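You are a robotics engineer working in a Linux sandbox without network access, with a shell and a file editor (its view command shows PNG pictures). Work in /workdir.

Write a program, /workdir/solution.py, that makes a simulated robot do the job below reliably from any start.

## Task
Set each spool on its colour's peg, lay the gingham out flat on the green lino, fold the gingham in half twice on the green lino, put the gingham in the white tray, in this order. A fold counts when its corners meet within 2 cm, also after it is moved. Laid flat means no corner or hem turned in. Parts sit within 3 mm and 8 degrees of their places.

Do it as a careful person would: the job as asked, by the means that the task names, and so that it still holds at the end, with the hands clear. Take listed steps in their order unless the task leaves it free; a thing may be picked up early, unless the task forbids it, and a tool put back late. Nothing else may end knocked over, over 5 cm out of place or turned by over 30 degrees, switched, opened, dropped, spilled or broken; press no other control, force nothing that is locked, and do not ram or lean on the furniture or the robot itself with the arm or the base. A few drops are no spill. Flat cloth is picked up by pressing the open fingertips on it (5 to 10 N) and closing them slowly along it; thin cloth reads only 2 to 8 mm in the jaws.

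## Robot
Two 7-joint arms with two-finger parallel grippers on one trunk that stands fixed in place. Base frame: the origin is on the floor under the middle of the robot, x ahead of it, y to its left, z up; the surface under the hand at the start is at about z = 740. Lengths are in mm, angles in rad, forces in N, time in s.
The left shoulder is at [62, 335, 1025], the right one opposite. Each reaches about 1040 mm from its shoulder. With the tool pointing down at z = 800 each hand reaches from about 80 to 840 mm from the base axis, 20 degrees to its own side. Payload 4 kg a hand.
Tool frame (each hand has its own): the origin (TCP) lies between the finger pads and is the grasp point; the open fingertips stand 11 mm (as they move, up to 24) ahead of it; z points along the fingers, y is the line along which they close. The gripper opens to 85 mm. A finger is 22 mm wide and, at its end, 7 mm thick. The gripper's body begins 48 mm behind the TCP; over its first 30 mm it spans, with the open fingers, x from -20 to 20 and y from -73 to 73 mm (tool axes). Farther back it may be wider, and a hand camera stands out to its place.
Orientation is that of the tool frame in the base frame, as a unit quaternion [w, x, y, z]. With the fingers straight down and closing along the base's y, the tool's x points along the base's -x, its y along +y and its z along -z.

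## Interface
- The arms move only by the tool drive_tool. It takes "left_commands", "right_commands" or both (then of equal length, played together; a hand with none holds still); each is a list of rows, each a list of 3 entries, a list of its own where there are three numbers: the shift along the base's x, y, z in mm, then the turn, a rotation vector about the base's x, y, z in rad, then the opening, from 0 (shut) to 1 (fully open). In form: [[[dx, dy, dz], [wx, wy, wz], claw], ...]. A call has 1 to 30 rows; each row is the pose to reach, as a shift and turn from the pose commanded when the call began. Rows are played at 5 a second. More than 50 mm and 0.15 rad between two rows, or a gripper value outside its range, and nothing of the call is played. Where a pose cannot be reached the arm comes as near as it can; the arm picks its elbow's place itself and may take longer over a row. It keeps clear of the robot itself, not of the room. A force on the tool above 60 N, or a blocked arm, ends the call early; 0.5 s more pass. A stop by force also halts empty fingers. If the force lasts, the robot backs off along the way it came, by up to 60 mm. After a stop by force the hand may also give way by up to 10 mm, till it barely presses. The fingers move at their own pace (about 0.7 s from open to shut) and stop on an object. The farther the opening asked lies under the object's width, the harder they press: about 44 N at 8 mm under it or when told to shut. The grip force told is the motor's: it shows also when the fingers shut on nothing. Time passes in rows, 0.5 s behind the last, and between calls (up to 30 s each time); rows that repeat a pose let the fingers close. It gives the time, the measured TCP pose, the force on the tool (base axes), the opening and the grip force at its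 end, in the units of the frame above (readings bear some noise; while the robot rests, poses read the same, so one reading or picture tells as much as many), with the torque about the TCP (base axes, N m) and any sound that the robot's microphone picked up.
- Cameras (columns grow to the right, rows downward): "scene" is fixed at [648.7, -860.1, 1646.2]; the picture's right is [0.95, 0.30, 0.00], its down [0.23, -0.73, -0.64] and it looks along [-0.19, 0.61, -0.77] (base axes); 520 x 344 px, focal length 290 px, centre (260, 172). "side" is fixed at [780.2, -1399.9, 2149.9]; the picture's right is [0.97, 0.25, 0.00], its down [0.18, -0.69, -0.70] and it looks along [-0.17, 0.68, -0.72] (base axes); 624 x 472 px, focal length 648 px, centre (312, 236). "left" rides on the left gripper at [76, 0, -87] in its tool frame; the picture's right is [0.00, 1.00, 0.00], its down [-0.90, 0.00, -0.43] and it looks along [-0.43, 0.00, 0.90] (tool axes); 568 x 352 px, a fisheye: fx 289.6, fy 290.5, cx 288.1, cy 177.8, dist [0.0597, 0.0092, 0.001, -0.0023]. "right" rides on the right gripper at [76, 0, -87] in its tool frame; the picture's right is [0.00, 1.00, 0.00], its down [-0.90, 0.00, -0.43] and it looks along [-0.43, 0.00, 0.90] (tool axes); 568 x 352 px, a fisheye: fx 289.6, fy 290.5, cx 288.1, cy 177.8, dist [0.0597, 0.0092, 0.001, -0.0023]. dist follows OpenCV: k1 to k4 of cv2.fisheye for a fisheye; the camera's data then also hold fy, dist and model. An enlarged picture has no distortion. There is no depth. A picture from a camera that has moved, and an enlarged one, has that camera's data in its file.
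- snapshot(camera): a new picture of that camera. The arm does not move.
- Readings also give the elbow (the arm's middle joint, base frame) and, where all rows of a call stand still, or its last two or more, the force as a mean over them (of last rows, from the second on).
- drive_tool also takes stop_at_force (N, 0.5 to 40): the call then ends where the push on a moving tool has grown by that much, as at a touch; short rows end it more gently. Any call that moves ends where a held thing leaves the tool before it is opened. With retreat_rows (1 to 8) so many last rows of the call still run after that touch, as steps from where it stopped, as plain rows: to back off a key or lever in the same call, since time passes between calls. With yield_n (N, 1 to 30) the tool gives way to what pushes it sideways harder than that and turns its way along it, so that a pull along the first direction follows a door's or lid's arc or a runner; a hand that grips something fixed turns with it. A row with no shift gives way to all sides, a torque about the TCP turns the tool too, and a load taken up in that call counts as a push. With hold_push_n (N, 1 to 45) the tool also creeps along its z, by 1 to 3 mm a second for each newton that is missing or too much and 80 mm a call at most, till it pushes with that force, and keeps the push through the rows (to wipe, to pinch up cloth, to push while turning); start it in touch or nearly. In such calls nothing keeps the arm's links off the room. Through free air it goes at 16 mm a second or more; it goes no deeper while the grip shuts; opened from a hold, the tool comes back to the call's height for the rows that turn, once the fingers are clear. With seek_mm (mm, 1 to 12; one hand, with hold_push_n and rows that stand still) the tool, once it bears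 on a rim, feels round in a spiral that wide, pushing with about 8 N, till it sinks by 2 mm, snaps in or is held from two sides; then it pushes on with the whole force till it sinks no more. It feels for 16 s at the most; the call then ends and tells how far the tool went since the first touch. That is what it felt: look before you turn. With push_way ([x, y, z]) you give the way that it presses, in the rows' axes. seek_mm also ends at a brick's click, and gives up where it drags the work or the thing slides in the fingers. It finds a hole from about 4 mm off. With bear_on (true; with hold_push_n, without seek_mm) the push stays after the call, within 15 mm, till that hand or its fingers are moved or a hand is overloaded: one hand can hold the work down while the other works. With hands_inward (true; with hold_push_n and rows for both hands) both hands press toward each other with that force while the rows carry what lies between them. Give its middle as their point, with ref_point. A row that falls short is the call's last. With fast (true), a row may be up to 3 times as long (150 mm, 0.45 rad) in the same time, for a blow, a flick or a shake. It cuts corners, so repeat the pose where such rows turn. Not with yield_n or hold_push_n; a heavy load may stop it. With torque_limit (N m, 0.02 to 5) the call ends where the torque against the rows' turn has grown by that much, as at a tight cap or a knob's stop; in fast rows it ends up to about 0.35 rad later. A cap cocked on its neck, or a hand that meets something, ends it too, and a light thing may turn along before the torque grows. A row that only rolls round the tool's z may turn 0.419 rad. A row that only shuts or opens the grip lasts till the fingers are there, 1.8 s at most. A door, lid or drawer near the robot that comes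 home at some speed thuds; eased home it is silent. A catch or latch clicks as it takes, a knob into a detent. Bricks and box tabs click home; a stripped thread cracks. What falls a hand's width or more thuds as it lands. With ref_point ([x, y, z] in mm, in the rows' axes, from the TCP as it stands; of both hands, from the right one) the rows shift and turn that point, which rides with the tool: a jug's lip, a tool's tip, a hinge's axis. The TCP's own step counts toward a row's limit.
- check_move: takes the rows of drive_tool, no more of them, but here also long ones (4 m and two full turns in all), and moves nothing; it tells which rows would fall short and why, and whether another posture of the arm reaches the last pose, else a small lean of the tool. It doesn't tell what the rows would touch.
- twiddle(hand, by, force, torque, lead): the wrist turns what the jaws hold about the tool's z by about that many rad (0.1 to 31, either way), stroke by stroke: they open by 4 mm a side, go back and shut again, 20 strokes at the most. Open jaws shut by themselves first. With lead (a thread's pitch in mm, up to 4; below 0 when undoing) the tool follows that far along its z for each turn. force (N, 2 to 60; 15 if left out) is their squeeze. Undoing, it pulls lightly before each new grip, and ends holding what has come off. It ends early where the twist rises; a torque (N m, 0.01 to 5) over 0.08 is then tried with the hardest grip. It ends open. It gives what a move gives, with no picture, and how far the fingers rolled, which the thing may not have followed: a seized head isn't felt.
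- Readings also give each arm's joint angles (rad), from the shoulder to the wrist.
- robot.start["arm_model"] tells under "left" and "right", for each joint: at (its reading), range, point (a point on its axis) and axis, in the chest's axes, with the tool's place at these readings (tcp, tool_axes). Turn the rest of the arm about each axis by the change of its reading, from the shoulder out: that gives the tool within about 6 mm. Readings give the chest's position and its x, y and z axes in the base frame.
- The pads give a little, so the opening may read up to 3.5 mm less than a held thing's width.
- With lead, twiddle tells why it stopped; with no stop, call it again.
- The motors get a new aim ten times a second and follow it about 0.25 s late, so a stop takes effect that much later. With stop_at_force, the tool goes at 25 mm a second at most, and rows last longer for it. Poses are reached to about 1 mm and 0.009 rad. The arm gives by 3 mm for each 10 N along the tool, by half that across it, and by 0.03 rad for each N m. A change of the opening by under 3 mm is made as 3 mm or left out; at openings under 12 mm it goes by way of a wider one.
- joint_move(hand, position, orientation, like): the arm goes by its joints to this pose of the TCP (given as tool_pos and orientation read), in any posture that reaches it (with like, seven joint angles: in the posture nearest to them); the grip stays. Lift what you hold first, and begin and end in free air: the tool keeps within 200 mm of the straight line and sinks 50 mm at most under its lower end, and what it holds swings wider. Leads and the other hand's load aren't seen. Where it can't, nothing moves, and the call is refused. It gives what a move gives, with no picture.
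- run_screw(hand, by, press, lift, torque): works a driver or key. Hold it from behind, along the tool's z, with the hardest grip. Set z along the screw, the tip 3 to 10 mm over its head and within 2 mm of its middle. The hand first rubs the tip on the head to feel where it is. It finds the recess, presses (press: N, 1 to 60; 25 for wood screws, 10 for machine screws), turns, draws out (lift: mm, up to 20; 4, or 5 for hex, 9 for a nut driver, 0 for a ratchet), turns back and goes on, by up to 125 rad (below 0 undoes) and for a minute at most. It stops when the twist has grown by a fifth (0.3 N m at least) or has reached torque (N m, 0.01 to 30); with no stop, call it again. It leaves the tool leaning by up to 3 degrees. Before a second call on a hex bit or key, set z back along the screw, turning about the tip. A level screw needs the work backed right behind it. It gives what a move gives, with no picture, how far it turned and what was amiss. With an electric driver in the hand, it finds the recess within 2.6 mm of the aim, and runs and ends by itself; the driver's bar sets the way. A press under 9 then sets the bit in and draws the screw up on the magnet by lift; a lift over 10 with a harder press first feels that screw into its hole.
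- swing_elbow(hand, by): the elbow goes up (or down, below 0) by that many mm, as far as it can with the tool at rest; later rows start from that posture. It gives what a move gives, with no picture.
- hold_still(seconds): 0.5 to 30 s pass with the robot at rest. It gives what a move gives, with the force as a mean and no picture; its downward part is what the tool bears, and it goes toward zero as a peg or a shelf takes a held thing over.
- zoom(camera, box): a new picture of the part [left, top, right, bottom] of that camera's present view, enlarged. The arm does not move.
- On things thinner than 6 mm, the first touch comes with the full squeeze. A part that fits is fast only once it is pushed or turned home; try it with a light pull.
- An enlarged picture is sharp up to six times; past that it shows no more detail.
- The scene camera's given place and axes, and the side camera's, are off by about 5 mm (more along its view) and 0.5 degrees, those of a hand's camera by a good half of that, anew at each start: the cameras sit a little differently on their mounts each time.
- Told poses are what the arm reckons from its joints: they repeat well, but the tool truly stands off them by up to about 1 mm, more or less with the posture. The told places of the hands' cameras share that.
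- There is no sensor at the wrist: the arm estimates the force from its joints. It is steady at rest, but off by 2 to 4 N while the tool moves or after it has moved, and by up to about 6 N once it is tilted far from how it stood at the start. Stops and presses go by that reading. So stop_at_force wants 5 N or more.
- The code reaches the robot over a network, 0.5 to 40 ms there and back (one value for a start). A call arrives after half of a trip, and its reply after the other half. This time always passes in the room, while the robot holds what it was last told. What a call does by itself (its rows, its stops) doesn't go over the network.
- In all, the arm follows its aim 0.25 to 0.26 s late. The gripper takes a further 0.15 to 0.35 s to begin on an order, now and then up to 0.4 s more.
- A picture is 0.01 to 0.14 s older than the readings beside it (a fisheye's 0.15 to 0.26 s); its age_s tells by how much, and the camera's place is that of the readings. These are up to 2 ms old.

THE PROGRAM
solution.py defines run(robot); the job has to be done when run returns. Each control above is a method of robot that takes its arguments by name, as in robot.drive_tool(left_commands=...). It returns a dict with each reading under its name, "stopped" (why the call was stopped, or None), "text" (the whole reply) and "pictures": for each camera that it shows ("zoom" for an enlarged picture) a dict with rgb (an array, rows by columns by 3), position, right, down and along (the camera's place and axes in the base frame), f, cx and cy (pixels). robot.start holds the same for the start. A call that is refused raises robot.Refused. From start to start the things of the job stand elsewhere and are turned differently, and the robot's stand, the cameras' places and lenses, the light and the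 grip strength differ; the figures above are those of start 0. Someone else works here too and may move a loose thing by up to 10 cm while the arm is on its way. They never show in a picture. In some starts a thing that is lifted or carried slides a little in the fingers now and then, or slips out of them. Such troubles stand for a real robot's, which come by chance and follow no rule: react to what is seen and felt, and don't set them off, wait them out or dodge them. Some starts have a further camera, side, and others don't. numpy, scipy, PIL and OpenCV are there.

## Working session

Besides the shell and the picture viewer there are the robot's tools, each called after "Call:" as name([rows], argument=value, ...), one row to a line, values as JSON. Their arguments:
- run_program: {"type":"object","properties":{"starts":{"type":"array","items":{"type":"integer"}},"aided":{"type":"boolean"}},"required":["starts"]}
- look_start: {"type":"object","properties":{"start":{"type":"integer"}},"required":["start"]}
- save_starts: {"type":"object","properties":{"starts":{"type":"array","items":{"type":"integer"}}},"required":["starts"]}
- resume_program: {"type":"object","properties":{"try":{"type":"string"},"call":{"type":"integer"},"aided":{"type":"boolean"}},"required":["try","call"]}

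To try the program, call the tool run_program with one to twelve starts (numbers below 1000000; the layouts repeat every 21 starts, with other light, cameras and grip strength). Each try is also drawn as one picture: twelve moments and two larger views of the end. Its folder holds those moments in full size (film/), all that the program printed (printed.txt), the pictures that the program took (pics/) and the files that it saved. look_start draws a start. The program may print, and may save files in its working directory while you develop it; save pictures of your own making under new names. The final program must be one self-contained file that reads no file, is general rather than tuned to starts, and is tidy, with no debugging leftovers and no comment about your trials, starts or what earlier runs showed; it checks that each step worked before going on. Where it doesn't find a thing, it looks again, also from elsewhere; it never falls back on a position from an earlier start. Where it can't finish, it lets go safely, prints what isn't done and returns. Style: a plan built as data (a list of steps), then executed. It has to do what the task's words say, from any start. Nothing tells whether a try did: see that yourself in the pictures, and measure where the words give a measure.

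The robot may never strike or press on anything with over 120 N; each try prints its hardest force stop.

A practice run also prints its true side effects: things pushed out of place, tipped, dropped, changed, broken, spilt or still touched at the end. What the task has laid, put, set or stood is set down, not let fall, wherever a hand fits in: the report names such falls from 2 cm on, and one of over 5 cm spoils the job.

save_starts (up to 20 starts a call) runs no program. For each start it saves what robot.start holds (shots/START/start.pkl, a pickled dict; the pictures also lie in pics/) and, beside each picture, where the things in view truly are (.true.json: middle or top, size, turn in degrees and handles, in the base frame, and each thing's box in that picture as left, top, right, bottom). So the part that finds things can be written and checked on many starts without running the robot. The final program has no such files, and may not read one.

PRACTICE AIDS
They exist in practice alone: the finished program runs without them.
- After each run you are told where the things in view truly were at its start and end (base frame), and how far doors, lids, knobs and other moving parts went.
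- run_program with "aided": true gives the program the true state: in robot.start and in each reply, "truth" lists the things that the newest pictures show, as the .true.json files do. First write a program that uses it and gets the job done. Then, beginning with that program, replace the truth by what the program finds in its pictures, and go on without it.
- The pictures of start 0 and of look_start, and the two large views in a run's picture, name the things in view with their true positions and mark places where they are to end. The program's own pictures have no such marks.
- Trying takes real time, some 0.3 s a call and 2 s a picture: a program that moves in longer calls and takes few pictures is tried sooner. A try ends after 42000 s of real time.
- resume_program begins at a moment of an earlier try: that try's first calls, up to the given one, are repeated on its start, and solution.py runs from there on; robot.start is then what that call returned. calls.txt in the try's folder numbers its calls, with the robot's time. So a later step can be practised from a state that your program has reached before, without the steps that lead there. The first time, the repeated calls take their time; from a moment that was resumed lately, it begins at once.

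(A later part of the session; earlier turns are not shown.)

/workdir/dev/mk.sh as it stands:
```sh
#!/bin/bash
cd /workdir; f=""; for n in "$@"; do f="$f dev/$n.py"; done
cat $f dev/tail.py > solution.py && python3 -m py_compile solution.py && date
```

```bash
cd /workdir && cat dev/all.sh && cat dev/motion.py && cat dev/plan.py
```

```text
#!/bin/bash
/workdir/dev/mk.sh motion see seecloth bench spools tray cloth fold plan log clog x full "$@"
import collections
import contextlib
import itertools

import cv2
import numpy as np
from scipy.spatial.transform import Rotation

HANDS = ("left", "right")
SHOULDER = {"left": np.array([62.0, 335.0, 1025.0]), "right": np.array([62.0, -335.0, 1025.0])}
UPPER_ARM, FOREARM, HAND_LENGTH = 421.0, 314.0, 310.0
FULL_OPENING = 85.0
DOWN = np.diag([-1.0, 1.0, -1.0])
CAMERA_AT = np.array([76.0, 0.0, -87.0])
UP = np.array([0.0, 0.0, 1.0])


def norm(v):
    return float(np.linalg.norm(v))


def unit(v):
    v = np.asarray(v, float)
    return v / max(norm(v), 1e-9)


def at(xy, z):
    return np.array([xy[0], xy[1], z], float)


def heading(v):
    return float(np.arctan2(v[1], v[0]))


def toward(angle):
    return np.array([np.cos(angle), np.sin(angle)])


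def across(v):
    return np.array([-v[1], v[0]], float)


def wrap(angle, period=2 * np.pi):
    return (angle + period / 2) % period - period / 2


def rotation(vector):
    return Rotation.from_rotvec(vector).as_matrix()


def other(hand):
    return HANDS[hand == "left"]


def side_of(hand):
    return np.sign(SHOULDER[hand][1])


def tip_ahead(width):
    """How far the fingertips stand ahead of the TCP at this opening."""
    return float(np.sqrt(57.15 ** 2 - (width / 2 - 4.9) ** 2) - 32.8)


class Pose:
    """A hand's place, its yaw (not wrapped), the way and angle its tips lean, and its opening."""

    def __init__(self, p, yaw, lean=(0.0, 0.0), width=FULL_OPENING):
        self.p, self.yaw = np.array(p, float), float(yaw)
        self.lean, self.width = np.array(lean, float), float(width)

    @property
    def axes(self):
        return rotation([self.lean[1], -self.lean[0], 0]) @ rotation([0, 0, self.yaw]) @ DOWN

    def but(self, **changes):
        return Pose(**{**vars(self), **changes})

    def shifted(self, shift):
        return self.but(p=self.p + shift)

    def blend(self, goal, t):
        return Pose(**{k: v + t * (vars(goal)[k] - v) for k, v in vars(self).items()})


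def split_axes(axes):
    """The yaw and lean of a tool frame."""
    z = axes[:, 2]
    lean = unit(z[:2]) * np.arccos(np.clip(-z[2], -1, 1))
    upright = rotation([lean[1], -lean[0], 0]).T @ axes
    return heading(-upright[:, 0]), lean


def mid_yaw(hand, p):
    """The yaw at which the wrist's last joint stands in the middle of its range."""
    return heading(np.asarray(p)[:2] - SHOULDER[hand][:2]) + np.pi


def easy_yaw(hand, p, yaw, period=np.pi):
    """Of the yaws that are alike, the one that leaves the wrist most room."""
    middle = mid_yaw(hand, p)
    return middle + wrap(yaw - middle, period)


def in_reach(hand, pose, margin=30.0):
    z = pose.axes[:, 2]
    arm = pose.p - HAND_LENGTH * z - SHOULDER[hand]
    d = norm(arm)
    if not 265 < d < UPPER_ARM + FOREARM - margin:
        return False
    along = (d * d + UPPER_ARM ** 2 - FOREARM ** 2) / (2 * d)
    elbow = along * arm / d + np.sqrt(UPPER_ARM ** 2 - along ** 2) * unit(UP - arm * arm[2] / d ** 2)
    return unit(arm - elbow) @ z > np.cos(1.9)


def reachable(hand, pose):
    """The pose, with the tips leaning away from the shoulder as far as the arm needs."""
    outward = unit(pose.p[:2] - SHOULDER[hand][:2])
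    for angle in np.arange(0, 1.3, 0.03):
        trial = pose.but(lean=pose.lean + angle * outward)
        if in_reach(hand, trial):
            return trial
    return pose


class Arms:
    """Moves the hands through absolute poses."""

    def __init__(self, robot):
        self.robot, self.last = robot, robot.start
        self.asked = {h: 0.0 if self.last[h + "_finger_force"] > 5 else self.opening(h) for h in HANDS}

    def opening(self, hand):
        return min(float(self.last[hand + "_gripper_width"]), FULL_OPENING)

    def force(self, hand):
        return np.array(self.last[hand + "_force"], float)

    def pose(self, hand):
        w, x, y, z = self.last[hand + "_orientation"]
        yaw, lean = split_axes(Rotation.from_quat([x, y, z, w]).as_matrix())
        p = self.last[hand + "_tool_pos"]
        roll = self.last[hand + "_joint angles"][6] * (1 if hand == "left" else -1)
        guess = mid_yaw(hand, p) - roll
        return Pose(p, guess + wrap(yaw - guess), lean, self.asked[hand])

    def move(self, paths, step=45.0, turn=0.14, **options):
        """Takes each hand through its list of poses; the lists are equally long and played together."""
        now = {h: self.pose(h) for h in paths}
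        rows = {h: [] for h in paths}
        for goals in zip(*paths.values()):
            legs = [(now[h], goal) for h, goal in zip(paths, goals)]
            count = max(self.rows_needed(a, b, step, turn) for a, b in legs)
            for h, (a, b) in zip(paths, legs):
                rows[h] += [a.blend(b, (i + 1) / count) for i in range(count)]
                now[h] = b
        for first in range(0, len(next(iter(rows.values()))), 30):
            part = {h: rows[h][first:first + 30] for h in paths}
            self.last = self.robot.drive_tool(**{h + "_commands": self.encode(h, part[h]) for h in paths}, **options)
            self.asked.update({h: part[h][-1].width for h in paths})
            if self.last["stopped"]:
                return False
            if "hold_push_n" not in options and any(norm(self.pose(h).p - part[h][-1].p) > 8 for h in paths):
                return False
        return True

    @staticmethod
    def rows_needed(a, b, step, turn):
        tilt, roll = norm(b.lean - a.lean), abs(b.yaw - a.yaw)
        upright = max(norm(a.lean), norm(b.lean)) < 0.5
        angle = np.hypot(tilt, roll) * 1.05 if upright else tilt + roll
        return int(max(1, np.ceil(norm(b.p - a.p) / step), np.ceil(angle / turn)))

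    def encode(self, hand, poses):
        base = self.pose(hand)
        return [[(q.p - base.p).tolist(), Rotation.from_matrix(q.axes @ base.axes.T).as_rotvec().tolist(),
                 float(np.clip(q.width / FULL_OPENING, 0, 1))] for q in poses]

    def go(self, hand, *poses, **options):
        return self.move({hand: poses}, **options)

    def grip(self, widths):
        self.move({h: [self.pose(h).but(width=w)] for h, w in widths.items()})

    def rest(self, seconds=0.5):
        self.last = self.robot.hold_still(seconds=seconds)


# ---------------------------------------------------------------- the plan

Step = collections.namedtuple("Step", "name act let_go steps_back")
MOST_SETBACKS = 8


def make_plan(bench):
    spools, tray = Spools(bench), Tray(bench)
    cloth = Cloth(bench, spools, tray)
    folder = Folder(cloth, tray)
    return [
        Step("look the table over", bench.get_ready, bench.go_home, 0),
        Step("set each spool on its peg", spools.set_all, spools.recover, 0),
        Step("make room on the lino", cloth.make_room, cloth.let_go, 0),
        Step("lay the gingham out flat", cloth.lay_flat, cloth.let_go, 0),
        Step("fold the gingham in half", folder.fold_once, cloth.let_go, 1),
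        Step("fold it in half again", folder.fold_twice, cloth.let_go, 2),
        Step("put the gingham in the tray", folder.put_away, cloth.let_go, 3),
        Step("see that the spools are still on their pegs", spools.set_all, spools.recover, 0),
        Step("take the hands clear", bench.go_home, bench.go_home, 0),
    ]


def run(robot):
    plan, done, setbacks = make_plan(Bench(robot)), 0, 0
    plan = dev_plan(robot, plan)  # dev
    while done < len(plan):
        step = plan[done]
        try:
            print(stamp(), "==", step.name)  # dev
            step.act()
            done += 1
        except Exception as trouble:
            print(_tb.format_exc()[-500:]) if not isinstance(trouble, Trouble) else 0  # dev
            print(f"could not {step.name}: {trouble}")
            with contextlib.suppress(Trouble, robot.Refused):
                step.let_go()
            done, setbacks = done - step.steps_back, setbacks + 1
            if setbacks > MOST_SETBACKS:
                print("not done:", "; ".join(left.name for left in plan[done:]))
                return
    print("the job is done")
```

```bash
cd /workdir && cat dev/cloth.py
```

```text
# ---------------------------------------------------------------- the cloth

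PINCH_WIDTH, PINCH_PUSH = 40.0, 6.0
GOOD_CORNER = 0.15
MOST_LAYS = 40
FACING_YAWS = {"left": np.pi / 2, "right": 3 * np.pi / 2}


def yaw_along(hand, way):
    """The yaw at which the fingers close along this way, so that it points to the other hand at a yaw of pi."""
    return np.pi + wrap(heading(way) + side_of(hand) * np.pi / 2)


def over_table(xy, yaw, width=PINCH_WIDTH):
    return Pose(at(xy, TABLE + tip_ahead(width) + 7), yaw, width=width)


def hem_pose(hand, hem, abreast=False):
    """The pose just over the cloth in which the fingers close along the hem; abreast, with the camera over the cloth."""
    if abreast:
        return over_table(hem.xy + 12 * hem.inward + (V['s'] - 45) * hem.along,
                          easy_yaw(hand, hem.xy, heading(-hem.inward), 2 * np.pi), V['w'])
    return over_table(hem.xy + FROM_HEM * hem.inward, yaw_along(hand, hem.along))


def arms_apart(poses):
    """How far each hand is from the other arm, seen from above."""
    return min(np.linalg.norm(np.linspace(SHOULDER[hand], poses[hand].p, 40)[:, :2] - poses[other(hand)].p[:2], axis=1).min()
               for hand in HANDS)


class Cloth:
    """Lays the gingham out flat."""

    def __init__(self, bench, spools, tray):
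        self.bench, self.arms, self.spools, self.tray = bench, bench.arms, spools, tray
        self.place = self.strip = self.near_end = self.far_end = self.wood = self.levels = self.view = self.sheet = None
        self.last_way = 1

    def choose_place(self):
        """Looks the table over and finds the widest strip of free lino."""
        self.bench.survey()
        view, lino = self.bench.table, self.bench.lino
        cloth = view.gingham()
        bare = view.grown(view.grown(view.lino | view.grown(cloth, 12), 12), -12)
        ys, x = view.xy[:, 0, 1], 510.0
        blocked = ys[np.any(~bare & (abs(view.xy[..., 0] - x) < SIDE / 2), 1)]
        room = abs(ys[:, None] - blocked).min(1) - SIDE / 2
        y = ys[np.argmax(np.minimum(room, 50) - 0.1 * abs(ys))]
        self.place, self.strip = np.array([x, y]), (blocked[blocked < y].max(), blocked[blocked > y].min())
        ahead = ~bare & (abs(view.xy[..., 1] - y) < SIDE / 2 - 20) & (view.xy[..., 0] > x + SIDE / 2)
        self.near_end, self.far_end = view.xy[lino, 0].min(), np.min(view.xy[ahead, 0] - 30, initial=780)
        if self.wood is None:
            self.wood = view.grown(view.grown(~view.lino & ~view.grown(cloth, 20), -3), 4)
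        board = view.box(self.spools.board, self.spools.way, 170, 95)
        self.levels = {TABLE + 35: view.distance(view.grown(view.grown(self.wood & ~board, -6), 4)),
                       STAND_TOP + SPOOL_LENGTH + 2: view.distance(view.box(self.spools.stand, self.spools.way, 152, 32))}
        print(stamp(), "place", self.place, self.strip, self.near_end, self.far_end)  # dev

    def make_room(self):
        """Slides the tray a little way off if the cloth would hardly fit beside it."""
        self.choose_place()
        self.tray.find()
        lacking = SIDE + 85 - (self.strip[1] - self.strip[0])
        if lacking > 15 and not self.tray.slid:
            self.tray.slide(min(lacking, TRAY_PLAY))
            self.tray.find()
            self.wood = None
            self.choose_place()
        print(stamp(), "tray", self.tray.middle, np.degrees(heading(self.tray.way)), TRUTH.get("white tray"))  # dev

    def read(self, pictures, middle, half=330):
        self.view = view = Map(pictures, TABLE + 2, middle, half)
        outlines = view.outlines(view.gingham(self.bench.table.at(self.wood, view.xy) > 0.5))
        if not outlines or area(outlines[0]) < (np.min(half) / 3.5) ** 2:
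            raise Trouble("the gingham is not in sight")
        corners = find_corners(view, outlines[0])
        show(view, outlines[0], corners)  # dev
        return outlines[0], corners

    def inspect(self, middle):
        """The outline and corners of the cloth that lies about there, seen with both hands."""
        return self.read(self.bench.look_with_both([middle + [0, 115 * side_of(h)] for h in HANDS], 470), middle)

    def find(self):
        """The outline and corners of the cloth, wherever on the table it lies."""
        with contextlib.suppress(Trouble):
            outline, corners = self.inspect(self.place)
            if abs(outline - self.place).max() < 300:
                return outline, corners
        self.choose_place()
        return self.read(self.bench.overview, (540, -85), np.array([400, 640]))

    def can_pinch(self, hand, pose):
        return in_reach(hand, pose, 20) and abs(pose.yaw - mid_yaw(hand, pose.p)) < 2.6 \
            and clearance(self.bench.table, self.levels, pose) > 0

    def bear(self, paths, push):
        """Takes the hands through these poses while they press down."""
        self.arms.move(paths, step=8, hold_push_n=push, push_way=[0, 0, -1])

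    def press(self, hands, push):
        self.bear({hand: [self.arms.pose(hand).shifted(-4 * UP)] * 4 for hand in hands}, push)

    def gather(self, poses, push=PINCH_PUSH, creep=None):
        """Presses the open fingertips on the cloth, shuts them, moving by creep meanwhile, and lifts a little."""
        arms = self.arms
        self.bench.travel_both(poses)
        self.press(poses, push)
        if creep is not None:
            self.bear({hand: [arms.pose(hand).but(width=pose.width * (1 - t)).shifted(t * creep) for t in np.linspace(0, 1, 7)[1:]]
                       for hand, pose in poses.items()}, push)
        self.bear({hand: [arms.pose(hand).but(width=0)] for hand in poses}, push)
        self.rise(poses, 28)
        state("pinched")  # dev
        return self.holds(poses)

    def put_back(self, poses):
        """Lowers what the fingers have gathered and draws it flat again by opening them."""
        self.arms.move({hand: [pose.but(width=0)] for hand, pose in poses.items()}, step=15)
        self.press(poses, PINCH_PUSH)
        self.bear({hand: [self.arms.pose(hand).but(width=pose.width + 2)] for hand, pose in poses.items()}, PINCH_PUSH)
        self.rise(poses, 20)

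    def pinch(self, poses):
        if not self.gather(poses):
            self.put_back(poses)
            raise Trouble("the fingers missed the cloth")

    def rise(self, hands, by):
        self.arms.move({hand: [self.arms.pose(hand).shifted(by * UP)] for hand in hands}, step=28)

    def holds(self, hands):
        return all(self.arms.opening(hand) > 0.9 for hand in hands)

    def check_hold(self, hands):
        if not self.holds(hands):
            raise Trouble("the cloth is not in the fingers")

    def take_hems(self, hems):
        """Looks at each hand's place on a hem from close by and pinches it."""
        abreast = len(hems) > 1
        self.bench.travel_both({hand: eye_pose(hand, hem.xy, 240, hem_pose(hand, hem, True).yaw if abreast else None)
                                for hand, hem in hems.items()})
        poses = {}
        for hand, hem in hems.items():
            found = [h for c in self.read([self.bench.picture(hand)], hem.xy, 130)[1] for h in c.hems
                     if norm(h.xy - hem.xy) < 25 and min(h.along @ hem.along, h.inward @ hem.inward) > 0.7]
            view = self.view
            if not found and view.at(view.warmth, hem.xy + FROM_HEM * hem.inward) < 0.11:
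                raise Trouble("a corner is no longer where it was seen")
            poses[hand] = hem_pose(hand, min(found or [hem], key=lambda h: norm(h.xy - hem.xy)), abreast)
        self.pinch(poses)

    def release(self, hands):
        self.arms.grip({hand: PINCH_WIDTH for hand in hands})
        self.rise(hands, 55)
        state("released")  # dev

    def let_go(self):
        """Lays down on the lino whatever the hands still hold, opens them and lifts them clear."""
        arms = self.arms
        holders = [hand for hand in HANDS if arms.asked[hand] == 0 and self.holds([hand])]
        for hand in HANDS:
            if hand not in holders[:1]:
                arms.grip({hand: 50})
                self.bench.lift_clear(hand)
        for hand in holders[:1]:
            with contextlib.suppress(Trouble):
                self.trail(hand)
            arms.grip({hand: 50})
        self.bench.go_home()

    def lane(self, hand):
        return self.place + [-200, -130 * side_of(hand)], self.place + [165, 25 + 180 * side_of(hand)]

    def trail(self, hand):
        """Lifts the held cloth till it hangs free and lays it out behind the hand."""
        self.bench.park(other(hand))
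        first, last = self.lane(hand)
        now, yaw = self.arms.pose(hand), yaw_along(hand, first - last)
        lift = [now.but(p=at(now.p, TABLE + 200)), Pose(at((now.p[:2] + self.place) / 2, TABLE + 450), now.yaw, width=0),
                Pose(at(first, TABLE + 470), yaw, width=0)]
        self.bench.go(hand, *[reachable(hand, pose) for pose in lift], step=35)
        self.arms.rest(1.0)
        lay = [Pose(at(first + t * (last - first), TABLE + z), yaw, width=0) for t, z in ((0.35, 300), (0.7, 130), (1, 60))]
        self.bench.go(hand, *[reachable(hand, pose) for pose in lay], step=28)
        state("trailed")  # dev
        self.check_hold([hand])

    def shake_out(self, outline):
        """Takes the heap by its top and draws it out, so that a corner trails behind."""
        view, middle = self.view, centroid(outline)
        inside = view.xy[view.grown(view.filled(outline), -15)][::23]
        options = ((hand, reachable(hand, over_table(xy, mid_yaw(hand, xy), 50)))
                   for xy in sorted(inside, key=lambda xy: norm(xy - middle))
                   for hand in sorted(HANDS, key=lambda h: norm(xy - SHOULDER[h][:2])))
        hand, pose = next((option for option in options if self.can_pinch(*option)), (None, None))
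        if not hand:
            raise Trouble("the gingham is out of reach")
        self.bench.park(other(hand))
        self.bench.travel(hand, pose.shifted((20 if area(outline) < 0.35 * SIDE ** 2 else 6) * UP))
        self.arms.grip({hand: 0})
        state("heap")  # dev
        if self.arms.opening(hand) < 1:
            self.arms.grip({hand: pose.width})
            self.pinch({hand: pose})
        return hand

    def abreast(self, middle, z, gap, yaws=None, turn=np.pi / 2):
        """Poses of the shut hands that far apart on a level line."""
        poses = {hand: Pose(at(middle + side_of(hand) * gap / 2 * toward(turn), TABLE + z),
                            yaws[hand] if yaws else np.pi, width=0) for hand in HANDS}
        return {hand: reachable(hand, within_reach(hand, pose)) for hand, pose in poses.items()}

    def move_abreast(self, stages, **options):
        self.bench.move({hand: [stage[hand] for stage in stages] for hand in HANDS}, **options)

    def gap(self):
        return norm(self.arms.pose("left").p - self.arms.pose("right").p)

    def hang(self, goal, height, yaws=None):
        """Lifts the cloth by both hands and brings them side by side over the goal."""
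        now = {hand: self.arms.pose(hand) for hand in HANDS}
        line, middle = now["left"].p - now["right"].p, (now["left"].p + now["right"].p)[:2] / 2
        turn = wrap(np.pi / 2 - heading(line))
        self.move_abreast([self.abreast(middle + t * (goal - middle), z * height, norm(line[:2]) - 4,
                                        {h: now[h].yaw + t * ((yaws[h] if yaws else np.pi) - now[h].yaw) for h in HANDS},
                                        heading(line) + t * turn)
                           for t, z in ((0, 0.33), (0.2, 0.66), (0.5, 0.95), (0.75, 1), (1, 1))], step=35)

    def draw_taut(self, middle, height, most, yaws=None):
        """Draws the hands apart till the cloth between them is taut; tells how far apart they are then."""
        for _ in range(4):
            goal = self.abreast(middle, height, max(self.gap(), most), yaws)
            free = self.arms.move({hand: [goal[hand]] for hand in HANDS}, stop_at_force=7)
            pull = (self.arms.force("right") - self.arms.force("left"))[1] / 2
            print("  stretch", round(self.gap()), round(pull, 1))  # dev
            if free or pull > 2.5:
                break
        state("taut")  # dev
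        self.check_hold(HANDS)
        return self.gap() - (0 if free else 7)

    def spread(self):
        """Hangs the cloth between the hands and lays it down behind them; tells how far apart they are."""
        end = self.place[0] + SIDE / 2 - 18
        start = np.array([end - 467, self.place[1]])
        self.hang(start, 385)
        gap = self.draw_taut(start, 385, 440)
        aside = max(gap - SIDE, 0) / 2
        self.move_abreast([self.abreast(start + [x, y], z, gap) for x, y, z in
                           ((0, 0, 368), (100, 0, 316), (422, aside, 64), (467, aside, 59))], step=25)
        state("laid")  # dev
        return gap

    def lay_by_sides(self, hems):
        """Hangs the cloth by two opposite hems, lays it down behind the hands and strokes the held pleat flat."""
        arms, way = self.arms, -np.sign(hems["left"].along[0])
        yaws = FACING_YAWS
        end = self.place + [way * (SIDE / 2 - 62), 0]
        start = np.array([np.clip(end[0] - way * 440, 215, self.far_end), end[1]])
        self.take_hems(hems)
        self.hang(start, 355, yaws)
        gap = self.draw_taut(start, 355, max(self.gap() + 6, SIDE - 28), yaws)

        def stage(xy, tips, tilt=0.0):
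            poses = self.abreast(xy, tips + tip_ahead(0), gap, yaws)
            return {hand: pose.but(lean=[way * tilt, 0]).shifted(tip_ahead(0) * np.array([-way * np.sin(tilt), 0, np.cos(tilt) - 1]))
                    if tilt else pose for hand, pose in poses.items()}

        landing = [stage(end - [way * back, 0], tips, tilt) for back, tips, tilt in V['path']]
        self.move_abreast([stage(start, 314), stage(start + [way * 105, 0], 276), stage(end - [way * (V['path'][0][0] + 40), 0], 50),
                           landing[0]], step=25)
        self.move_abreast(landing[1:], step=10)
        state("lowered")  # dev
        self.press(HANDS, PINCH_PUSH)
        self.bear({hand: [arms.pose(hand).but(width=V['w'] + 4)] for hand in HANDS}, PINCH_PUSH)
        self.bear({hand: [arms.pose(hand).shifted([way * 25, 0, 0])] for hand in HANDS}, 4)
        self.rise(HANDS, 55)
        self.last_way = way
        state("smoothed")  # dev

    def next_corner(self, holder, aim, adjacent):
        """Takes, with the free hand, the best corner of the cloth that trails behind the holder."""
        free, held = other(holder), self.arms.pose(holder)
        yaw = yaw_along(free, held.p[:2] - aim)
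        options = []
        for corner in self.read([self.bench.look(free, aim, 430, yaw + np.pi / 2, WIDE)], aim, 300)[1]:
            distance = norm(corner.xy - held.p[:2])
            for hem in corner.hems:
                pose = hem_pose(free, hem)
                if self.can_pinch(free, pose) and arms_apart({free: pose, holder: held}) > 165:
                    merit = min(corner.quality, 0.45) + (235 < distance < 345) * (0.5 if adjacent else 0.2 * (corner.quality > 0.15))
                    options.append((merit + distance / 4000 + 0.02 * hem.along @ unit(held.p[:2] - hem.xy), corner, hem))
        if not options:
            raise Trouble("no second corner is free")
        _, corner, hem = max(options, key=lambda option: option[0])
        print("  next", corner.xy, round(corner.quality, 2), round(norm(corner.xy - held.p[:2])))  # dev
        self.take_hems({free: hem})

    def open_out(self, holder, by_corner):
        """Opens the held cloth out, taking corner after corner with the free hand till two of them share a hem."""
        spread = False
        for _ in range(5):
            if not spread:
                self.trail(holder)
            aim = self.place + [-40, 0] if spread else np.mean(self.lane(holder), 0) + [-50, -45 * side_of(holder)]
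            self.next_corner(holder, aim, spread)
            spread, by_corner = by_corner, True
            if spread and self.spread() < 350:
                break
            self.release([holder])
            holder = other(holder)
        self.release([hand for hand in HANDS if self.arms.asked[hand] == 0])

    def best_pair(self, outline, corners):
        """Places on two opposite hems, near the ends of the hem between them, that the hands can take together; or None."""
        pairs, open_share = [], area(outline) / SIDE ** 2
        for left, right in itertools.permutations(corners, 2):
            line, front = left.xy - right.xy, (left.hem_toward(right.xy), right.hem_toward(left.xy))
            hems = {hand: corner.hems[corner.hems[0] is hem] for hand, corner, hem in zip(HANDS, (left, right), front)}
            shared = min(-front[0].along @ unit(line), front[1].along @ unit(line), front[0].inward @ front[1].inward) > 0.85
            square = min(-side_of(hand) * hem.inward @ unit(line) for hand, hem in hems.items()) > 0.7
            quality = min(left.quality, right.quality)
            if shared and square and 270 < norm(line) < SIDE + 25 and unit(line)[1] > 0.6 and (quality > 0.2 or open_share > 0.65) \
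                    and all(self.can_pinch(hand, hem_pose(hand, hem, True)) for hand, hem in hems.items()):
                pairs.append((quality + min(norm(line), SIDE) / 200 + 0.3 * self.last_way * front[0].inward[0], hems))
        return max(pairs, key=lambda pair: pair[0])[1] if pairs else None

    def lay_flat(self):
        """Lays the cloth down by a hem again and again; where that gains nothing, opens it out anew from a corner."""
        self.last_way, widest, idle = 1, 0, 0
        for attempt in range(MOST_LAYS):
            self.bench.untwist()
            outline, corners = self.find()
            self.sheet = Sheet(outline)
            print("  sheet", self.sheet.sides, round(self.sheet.flaw, 1), round(self.sheet.area / SIDE ** 2, 3))  # dev
            if self.sheet.is_flat():
                if not ENOUGH(): widest = 0  # dev
                else:  # dev
                 return
            idle = 0 if self.sheet.area > 1.015 * widest else idle + 1
            widest = max(widest, self.sheet.area)
            vary()  # dev
            pair = self.best_pair(outline, corners) if idle < (2 if widest < 0.9 * SIDE ** 2 else 5) else None
            singles = [(hand, hem) for c in corners if c.quality > GOOD_CORNER for hem in c.hems
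                       for hand in sorted(HANDS, key=lambda h: -side_of(h) * (c.xy - self.place)[1])
                       if self.can_pinch(hand, hem_pose(hand, hem))]
            try:
                if pair:
                    self.lay_by_sides(pair)
                    continue
                self.last_way, widest = 1, 0
                if singles:
                    hand, hem = singles[attempt % len(singles) if idle else 0]
                    self.bench.park(other(hand))
                    self.take_hems({hand: hem})
                    self.open_out(hand, True)
                else:
                    self.open_out(self.shake_out(outline), False)
            except Trouble as trouble:
                print(f"gingham: {trouble}; looking again")
                self.let_go()
        raise Trouble("the gingham does not lie flat")
```

```bash
cd /workdir && cat dev/fold.py && cat dev/e48.py && cat dev/tray.py
```

```text
# ---------------------------------------------------------------- folding

FOLD_WIDTH, FOLD_DRAG, FOLD_STROKE = 44.0, 350.0, 20.0
TOW_WIDTH, TOW_DEPTH, TOW_TILT = 32.0, 4.0, 0.17
TRAILER, STEER = 152.0, np.pi / 4
F2 = dict(w=40, face=30, t0=0.06, t1=0.2, push=15, apex=105, lean=0.55, short=28, low=8, aside=0)  # dev


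def by_tips(xy, height, yaw, lean=(0.0, 0.0), width=0.0):
    """The pose in which the middle of the fingertips is that high over this place."""
    pose = Pose(at(xy, TABLE + height), yaw, lean, width)
    return pose.shifted(-tip_ahead(width) * pose.axes[:, 2])


def by_inner_tip(place, way, yaw, tilt, width):
    """The pose that leans and closes that way, with the gripping edge of the foremost fingertip at this place."""
    pose = Pose(place, yaw, tilt * way, width)
    return pose.shifted(-tip_ahead(width) * pose.axes[:, 2] - width / 2 * at(np.cos(tilt) * way, np.sin(tilt)))


def tow_path(hitch, facing, goal, beyond):
    """The places and headings of a towed cloth's front that bring it, straight, that far beyond the goal."""
    path = []
    for _ in range(80):
        axle = hitch - TRAILER * toward(facing)
        error = wrap(heading(goal - axle) - facing)
        left = beyond - (hitch - goal) @ toward(facing) if abs(error) < 0.5 else 1e3
        if left < 1:
            break
        step, steer = min(20.0, left), np.clip(5 * error, -STEER, STEER)
        hitch, facing = hitch + step * toward(facing + steer), facing + step * np.sin(steer) / TRAILER
        path.append((hitch, facing, left - step))
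    return path


class Folder:
    """Folds the flat cloth twice and tows it into the tray."""

    def __init__(self, cloth, tray):
        self.cloth, self.tray, self.bench, self.arms = cloth, tray, cloth.bench, cloth.arms
        self.spine_way = self.depth = self.breadth = None

    def expect_fold(self, spine_way):
        sheet, self.spine_way = self.cloth.sheet, spine_way
        self.depth, self.breadth = sheet.extent(spine_way).mean() / 2, sheet.extent(across(spine_way)).mean()

    def check_fold(self, outline):
        """Layers that do not lie on each other make the outline larger than half the cloth."""
        self.cloth.sheet = sheet = Sheet(outline)
        deeper, broader = sheet.extent(self.spine_way) - self.depth, sheet.extent(across(self.spine_way)) - self.breadth
        state(f"FOLD deeper {deeper} broader {broader} flaw {sheet.flaw:.1f} miss {miss()}")  # dev
        if abs(deeper).max() > 14 or abs(broader).max() > 18 or sheet.flaw > 15:
            raise Trouble("the corners do not meet")

    def take_middles(self):
        """Pinches the side hems at the edge of the stripe that runs through the middle of the cloth."""
        cloth, bench = self.cloth, self.bench
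        left, far, right, near = cloth.sheet.edge_middles(toward(np.pi / 2))[[0, 3, 2, 1]]
        line = unit(left - right)
        way, poses = -across(line), {}
        wave = 1j * np.sign(stripes(cloth.view, right, way, line, norm(left - right) - 4).imag)
        for hand, xy in zip(HANDS, (left, right)):
            inward = -side_of(hand) * line
            poses[hand] = over_table(xy + FROM_HEM * inward, easy_yaw(hand, xy, heading(-inward), 2 * np.pi), FOLD_WIDTH)
        bench.travel_both({hand: pose.but(width=FULL_OPENING).shifted(40 * UP) for hand, pose in poses.items()})
        for hand, xy in zip(HANDS, (left, right)):
            view = Map([bench.picture(hand, FINGERTIPS)], TABLE + 2, xy, 60, 0.5)
            top(view)  # dev
            off = np.angle(stripes(view, xy, way, -side_of(hand) * line, 4 + CHECK) / wave) / (2 * np.pi) * CHECK
            print("  middle off", round(off, 1))  # dev
            poses[hand] = poses[hand].shifted(at(off * way, 0))
        cloth.pinch(poses)

    def fold_once(self):
        """Lifts the cloth by its middle line, so that both halves hang, and lays it down toward the robot."""
        cloth, arms, tray = self.cloth, self.arms, self.tray
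        self.expect_fold(toward(np.pi))
        ahead_of_tray = tray.middle[0] + (cloth.place[1] + SIDE / 4 - tray.middle[1]) * tray.way[0] / tray.way[1]
        end = np.array([max(np.clip(ahead_of_tray, 410, 460) - SIDE / 4, cloth.near_end + 30), cloth.place[1]])
        drag = min(FOLD_DRAG, cloth.far_end - end[0])
        self.take_middles()
        gap, hangs = cloth.gap() + 2, self.depth + 6
        cloth.hang(end + [drag, 0], hangs + 42, FACING_YAWS)
        arms.rest(1.0)
        state("hang")  # dev
        cloth.check_hold(HANDS)
        cloth.move_abreast([cloth.abreast(end + [back, 0], height, gap, FACING_YAWS) for back, height in
                            ((drag, hangs + 6), (drag - 135, hangs - 27), (FOLD_STROKE + 25, 50), (FOLD_STROKE - 5, 31))], step=25)
        state(f"laid {miss()}")  # dev
        arms.grip({hand: 34 for hand in HANDS})
        cloth.press(HANDS, 3)
        cloth.bear({hand: [arms.pose(hand).shifted([-FOLD_STROKE, 0, 0])] for hand in HANDS}, 3)
        arms.move({hand: [arms.pose(hand).shifted([-8, 0, rise]) for rise in (25, 60)] for hand in HANDS}, step=20)
        self.check_fold(cloth.inspect(end + [self.depth / 2, 0])[0])

    def sweep_up(self, hand, xy, way, yaw, width, tilts, push):
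        """Pins the cloth at this place with one fingertip, sweeps its edge up against that with the other, and lifts."""
        cloth, arms = self.cloth, self.arms
        pose = by_inner_tip(at(xy, TABLE + 10), way, yaw, tilts[0], width)
        self.bench.travel(hand, pose)
        cloth.press([hand], push)
        cloth.bear({hand: [arms.pose(hand)] * 3}, push)
        pin = at(xy, TABLE + 10 + arms.pose(hand).p[2] - pose.p[2])
        cloth.bear({hand: [by_inner_tip(pin, way, yaw, np.interp(1 / (w + 7), [1 / (width + 7), 1 / 17], tilts), max(w, 5)).but(width=w)
                           for w in np.linspace(width, 0, 8)[1:]]}, push)
        cloth.bear({hand: [arms.pose(hand).but(width=0)]}, push)
        arms.go(hand, arms.pose(hand).shifted(at(10 * way, 35)))
        state("swept")  # dev

    def fold_twice(self):
        """Takes the strip by the middle of the end nearer the tray and turns it over onto the other end."""
        cloth, arms = self.cloth, self.arms
        first, _, last, _ = cloth.sheet.edge_middles(toward(-np.pi / 2))
        way, length = unit(last - first), norm(last - first)
        first, last = (xy - F2['aside'] * across(way) for xy in (first, last))  # dev
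        self.expect_fold(-way)
        hand = "left" if in_reach("left", over_table(first, np.pi), 25) else "right"
        yaw = easy_yaw(hand, cloth.sheet.middle, heading(across(way)))
        face = F2['face']
        self.bench.park(other(hand))
        self.sweep_up(hand, first + face * way, way, yaw, F2['w'], (F2['t0'], F2['t1']), F2['push'])
        peek(self.bench, [hand]); glance(self.bench, first + 90 * way)  # dev
        run = length - face - F2['short']
        arc = [by_tips(first + (face + t * run) * way, z * F2['apex'] + (1 - z) * F2['low'], yaw, l * F2['lean'] * -way)
               for t, z, l in ((0.12, 0.55, -0.3), (0.3, 0.9, 0), (0.5, 1, 0.5), (0.7, 0.7, 1), (0.88, 0.3, 1), (1, 0, 1))]
        self.bench.go(hand, *arc[:3], step=25)
        glance(self.bench, cloth.sheet.middle)  # dev
        self.bench.go(hand, *arc[3:], step=20)
        state(f"laid {miss()}"); peek(self.bench, [hand]); glance(self.bench, last - 90 * way)  # dev
        cloth.check_hold([hand])
        arms.grip({hand: 24})
        arms.go(hand, *[arms.pose(hand).shifted(at(ahead * way, rise)) for ahead, rise in ((18, 16), (28, 60))], step=15)
        glance(self.bench, last - 90 * way)  # dev
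        self.check_fold(self.find_square(last - self.depth / 2 * way))

    def find_square(self, near):
        """The outline of the folded cloth that lies about there, on the lino or in the tray."""
        tray = self.tray
        view = Map([self.bench.look("right", near, 400, box=WIDE)], TABLE + 6, near, 230)
        in_tray, at_tray = (view.box(tray.middle, tray.way, half, half) for half in (TRAY_INSIDE, TRAY_HALF + 22))
        white = np.percentile(view.saturation[in_tray & view.seen], 25) if (in_tray & view.seen).any() else 0
        cloth = view.gingham((self.bench.table.at(self.cloth.wood, view.xy) > 0.5) & ~in_tray)
        cloth &= ~at_tray | (view.saturation > white + 0.11)
        outlines = view.outlines(view.grown(view.grown(view.grown(view.grown(cloth, -2), 10), -20), 12))
        top(view)  # dev
        if not outlines or area(outlines[0]) < 100 ** 2:
            raise Trouble("the folded gingham is not where it was")
        return view.outlines(view.filled(hull(view.xy[cloth & view.grown(view.filled(outlines[0]), 5)])))[0]

    def tow(self):
        """Takes the folded cloth by the middle of its second fold and draws it over the rim into the tray."""
        hand, arms, tray = "right", self.arms, self.tray
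        front, rear = self.cloth.sheet.edge_middles(self.spine_way)[::2]
        facing, hitch = heading(front - rear), front - TOW_DEPTH * unit(front - rear)
        path = tow_path(hitch, facing, tray.middle, self.depth / 2 - 10)
        if not path:
            raise Trouble("the gingham lies askew on the tray")
        roll = min(np.pi / 2 * np.arange(-5, 6, 2), key=lambda r: max(abs(f + r - mid_yaw(hand, p)) for p, f, _ in path))
        way = toward(facing)
        pose = over_table(hitch + 22 * TOW_TILT * way, facing + roll, TOW_WIDTH).but(lean=-TOW_TILT * way).shifted(8 * UP)
        if self.cloth.gather({hand: pose}, creep=at(-0.42 * TOW_WIDTH * way, 0)):
            peek(self.bench, [hand])  # dev
            arms.go(hand, *[Pose(at(p, TABLE + min(np.interp(left, [0, 25, 70], [34, 50, 74]), 54 + 3 * i)), f + roll, width=0)
                            for i, (p, f, left) in enumerate(path)])
        end = arms.pose(hand)
        self.spine_way = toward(end.yaw - roll)
        arms.grip({hand: 34})
        arms.go(hand, *[arms.pose(hand).shifted(at(8 * self.spine_way, rise)) for rise in (25, 70)], step=20)
        return end.p[:2] - self.depth / 2 * self.spine_way

    def put_away(self):
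        near = self.cloth.sheet.middle
        for _ in range(5):
            self.tray.find()
            outline = self.find_square(near)
            self.check_fold(outline)
            state(f"TRAY over {self.tray.overhang(outline):.0f}")  # dev
            if self.tray.overhang(outline) < 0:
                return
            near = self.tow()
        raise Trouble("the gingham is not inside the tray")
def tilted(pose,lean):
    tips=pose.p+tip_ahead(pose.width)*pose.axes[:,2]; q=pose.but(lean=pose.lean+lean)
    return q.shifted(tips-q.p-tip_ahead(q.width)*q.axes[:,2])
def run(robot):
    global GL,by_inner_tip; GL=('side',)
    B=begin(robot,3000); l,r,p=KNOWN[os.getcwd().split('start')[-1]]; B.offsets={'left':np.array(l),'right':np.array(r)}
    A=B.arms; A.rest(); S=Spools(B); T=Tray(B); C=Cloth(B,S,T); F=Folder(C,T)
    P=dict(face=38,fromC=38,W=60,xs=-2,lift=[(22,40,65),(34,55,85),(42,62,97)],apex=110,lean=.2,low=7); P.update(VAR.get(RUN,{}))
    S0,C0,S1,C1=np.array([[323.,-226],[510,-231],[319,124],[507,127]])
    Y,X=toward(np.pi/2),toward(0)
    n,f='left','right'
    pin=C0-P['fromC']*X+P['face']*Y
    B.travel_both({f:by_inner_tip(at(pin,TABLE+10),Y,np.pi,0,P['W']),n:Pose((300,0,900),0.)}); C.press([f],8)
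    bit=by_inner_tip; by_inner_tip=lambda *a: tilted(bit(*a),.1*X)
    F.sweep_up(n,S0+P['xs']*X+29*Y,Y,0.,38,(.05,.1),10); by_inner_tip=bit
    peek(B,[n])
    for dx,dy,z in P['lift']:
        A.go(n,by_tips(S0+(P['xs']+dx)*X+(29+dy)*Y,z,0.,.3*X),step=20); state('lift'); print('  ',A.force(n),A.force(f)); peek(B,[f],(184,110,392,318))
    glance(B,C0+[-80,20],130)
    A.go(f,*[by_inner_tip(at(pin,TABLE+4),Y,np.pi,0,max(w,3)).but(width=w) for w in np.linspace(P['W'],0,8)[1:]]); A.grip({f:0})
    state('shut'); peek(B,[f],(184,110,392,318))
    a,b=pin[1],C1[1]-P['face']+1; path={n:[],f:[]}
    for t,z,l in ((.2,.7,0),(.35,.95,0),(.5,1,.3),(.7,.7,.7),(.88,.3,1),(1,0,1)):
        h=z*P['apex']+(1-z)*P['low']; y=a+t*(b-a)
        path[f].append(by_tips([pin[0]+t*(C1-C0)[0],y],h,np.pi,-l*P['lean']*Y))
        path[n].append(by_tips([S0[0]+P['xs']+8+t*(S1-S0)[0],y+8*t],h+3,0.,.15*X-l*P['lean']*Y))
    B.move({h:path[h][:3] for h in path},step=25); glance(B,(S0+C1)/2); state('mid')
    B.move({h:path[h][3:] for h in path},step=20); state(f'laid {miss()}'); peek(B,[f],(184,110,392,318))
    A.grip({h:40 for h in HANDS}); peek(B,[f],(184,110,392,318))
    A.move({h:[A.pose(h).shifted(at(a*Y,r)) for a,r in ((20,20),(30,70))] for h in HANDS},step=15)
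    state(f'FOLD {miss()}'); B.park(n); v=Map([B.look(f,(420,40),330,box=WIDE)],TABLE+5,(420,40),130,.5); top(v)
VAR={}


# ---------------------------------------------------------------- the tray

TRAY_HALF, TRAY_INSIDE, TRAY_RIM, TRAY_PLAY = 130.0, 126.0, TABLE + 30, 42.0


def whiteness(view):
    return view.seen & (view.saturation < 0.25) & (view.rgb[..., 2] > 1.15 * view.ground[..., 2])


def fit_tray(view, near):
    """The middle of the white square that lies about there and the way its sides run, most nearly along -y; or None."""
    white, side = blur(whiteness(view), 1.5), np.linspace(-100, 100, 9)
    best = np.array([near[0], near[1], -np.pi / 2])
    for span, swing, gap in ((104, np.pi / 4, 11), (10, 0.1, 3), (2, 0.02, 1.5)):
        trials = best + lattice(*[np.linspace(-limit, limit, 27) for limit in (span, span, swing)])
        cos, sin = np.cos(trials[:, 2:]), np.sin(trials[:, 2:])

        def share(half):
            u, v = np.vstack([lattice(side, [-half, half]), lattice([-half, half], side)]).T
            return view.at(white, trials[:, None, :2] + np.stack([cos * u - sin * v, sin * u + cos * v], -1)).mean(1)

        contrast = share(TRAY_HALF - gap) - share(TRAY_HALF + gap)
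        if gap > 10 and contrast.max() < 0.45:
            return None
        best = trials[contrast.argmax()]
    return best[:2], toward(wrap(best[2] + np.pi / 2, np.pi / 2) - np.pi / 2)


class Tray:
    """Finds the white tray, and slides it a little if it is in the way."""

    def __init__(self, bench):
        self.bench, self.arms = bench, bench.arms
        self.middle, self.way, self.picture, self.slid = None, None, None, False

    def find(self):
        """Looks at the tray from straight above."""
        bench = self.bench
        table = bench.table
        depth = table.distance(~whiteness(table)) * bench.lino
        brightest = table.xy[np.unravel_index(depth.argmax(), depth.shape)]
        bench.park("left")
        for place in [self.middle] * (self.middle is not None) + [brightest] + list(lattice((420, 620), (-450, -250, -50))):
            for _ in range(3):
                self.picture = bench.look("right", place, 430, box=WIDE)
                found = fit_tray(Map([self.picture], TRAY_RIM, place, 290), place)
                if not found:
                    break
                if norm(found[0] - place) < 45:
                    self.middle, self.way = found
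                    return
                place = found[0]
        raise Trouble("the tray is not in sight")

    def slide(self, by):
        """Pushes the tray that far along its sides, with both open fingers on its wall."""
        hand, wall = "right", self.middle - (TRAY_HALF + 11) * self.way
        pose = Pose(at(wall, TABLE + 12 + tip_ahead(FULL_OPENING)), easy_yaw(hand, wall, heading(self.way)))
        self.bench.travel(hand, pose.shifted(at(-16 * self.way, 0)))
        self.slid = True
        self.arms.go(hand, pose.shifted(at(by * self.way, 0)), stop_at_force=20)
        self.bench.go(hand, *[self.arms.pose(hand).shifted(at(-10 * self.way, rise)) for rise in (0, 60)])

    def overhang(self, outline):
        """How far the outline reaches beyond the inside of the tray."""
        return abs((outline - self.middle) @ np.array([self.way, across(self.way)]).T).max() - TRAY_INSIDE
```

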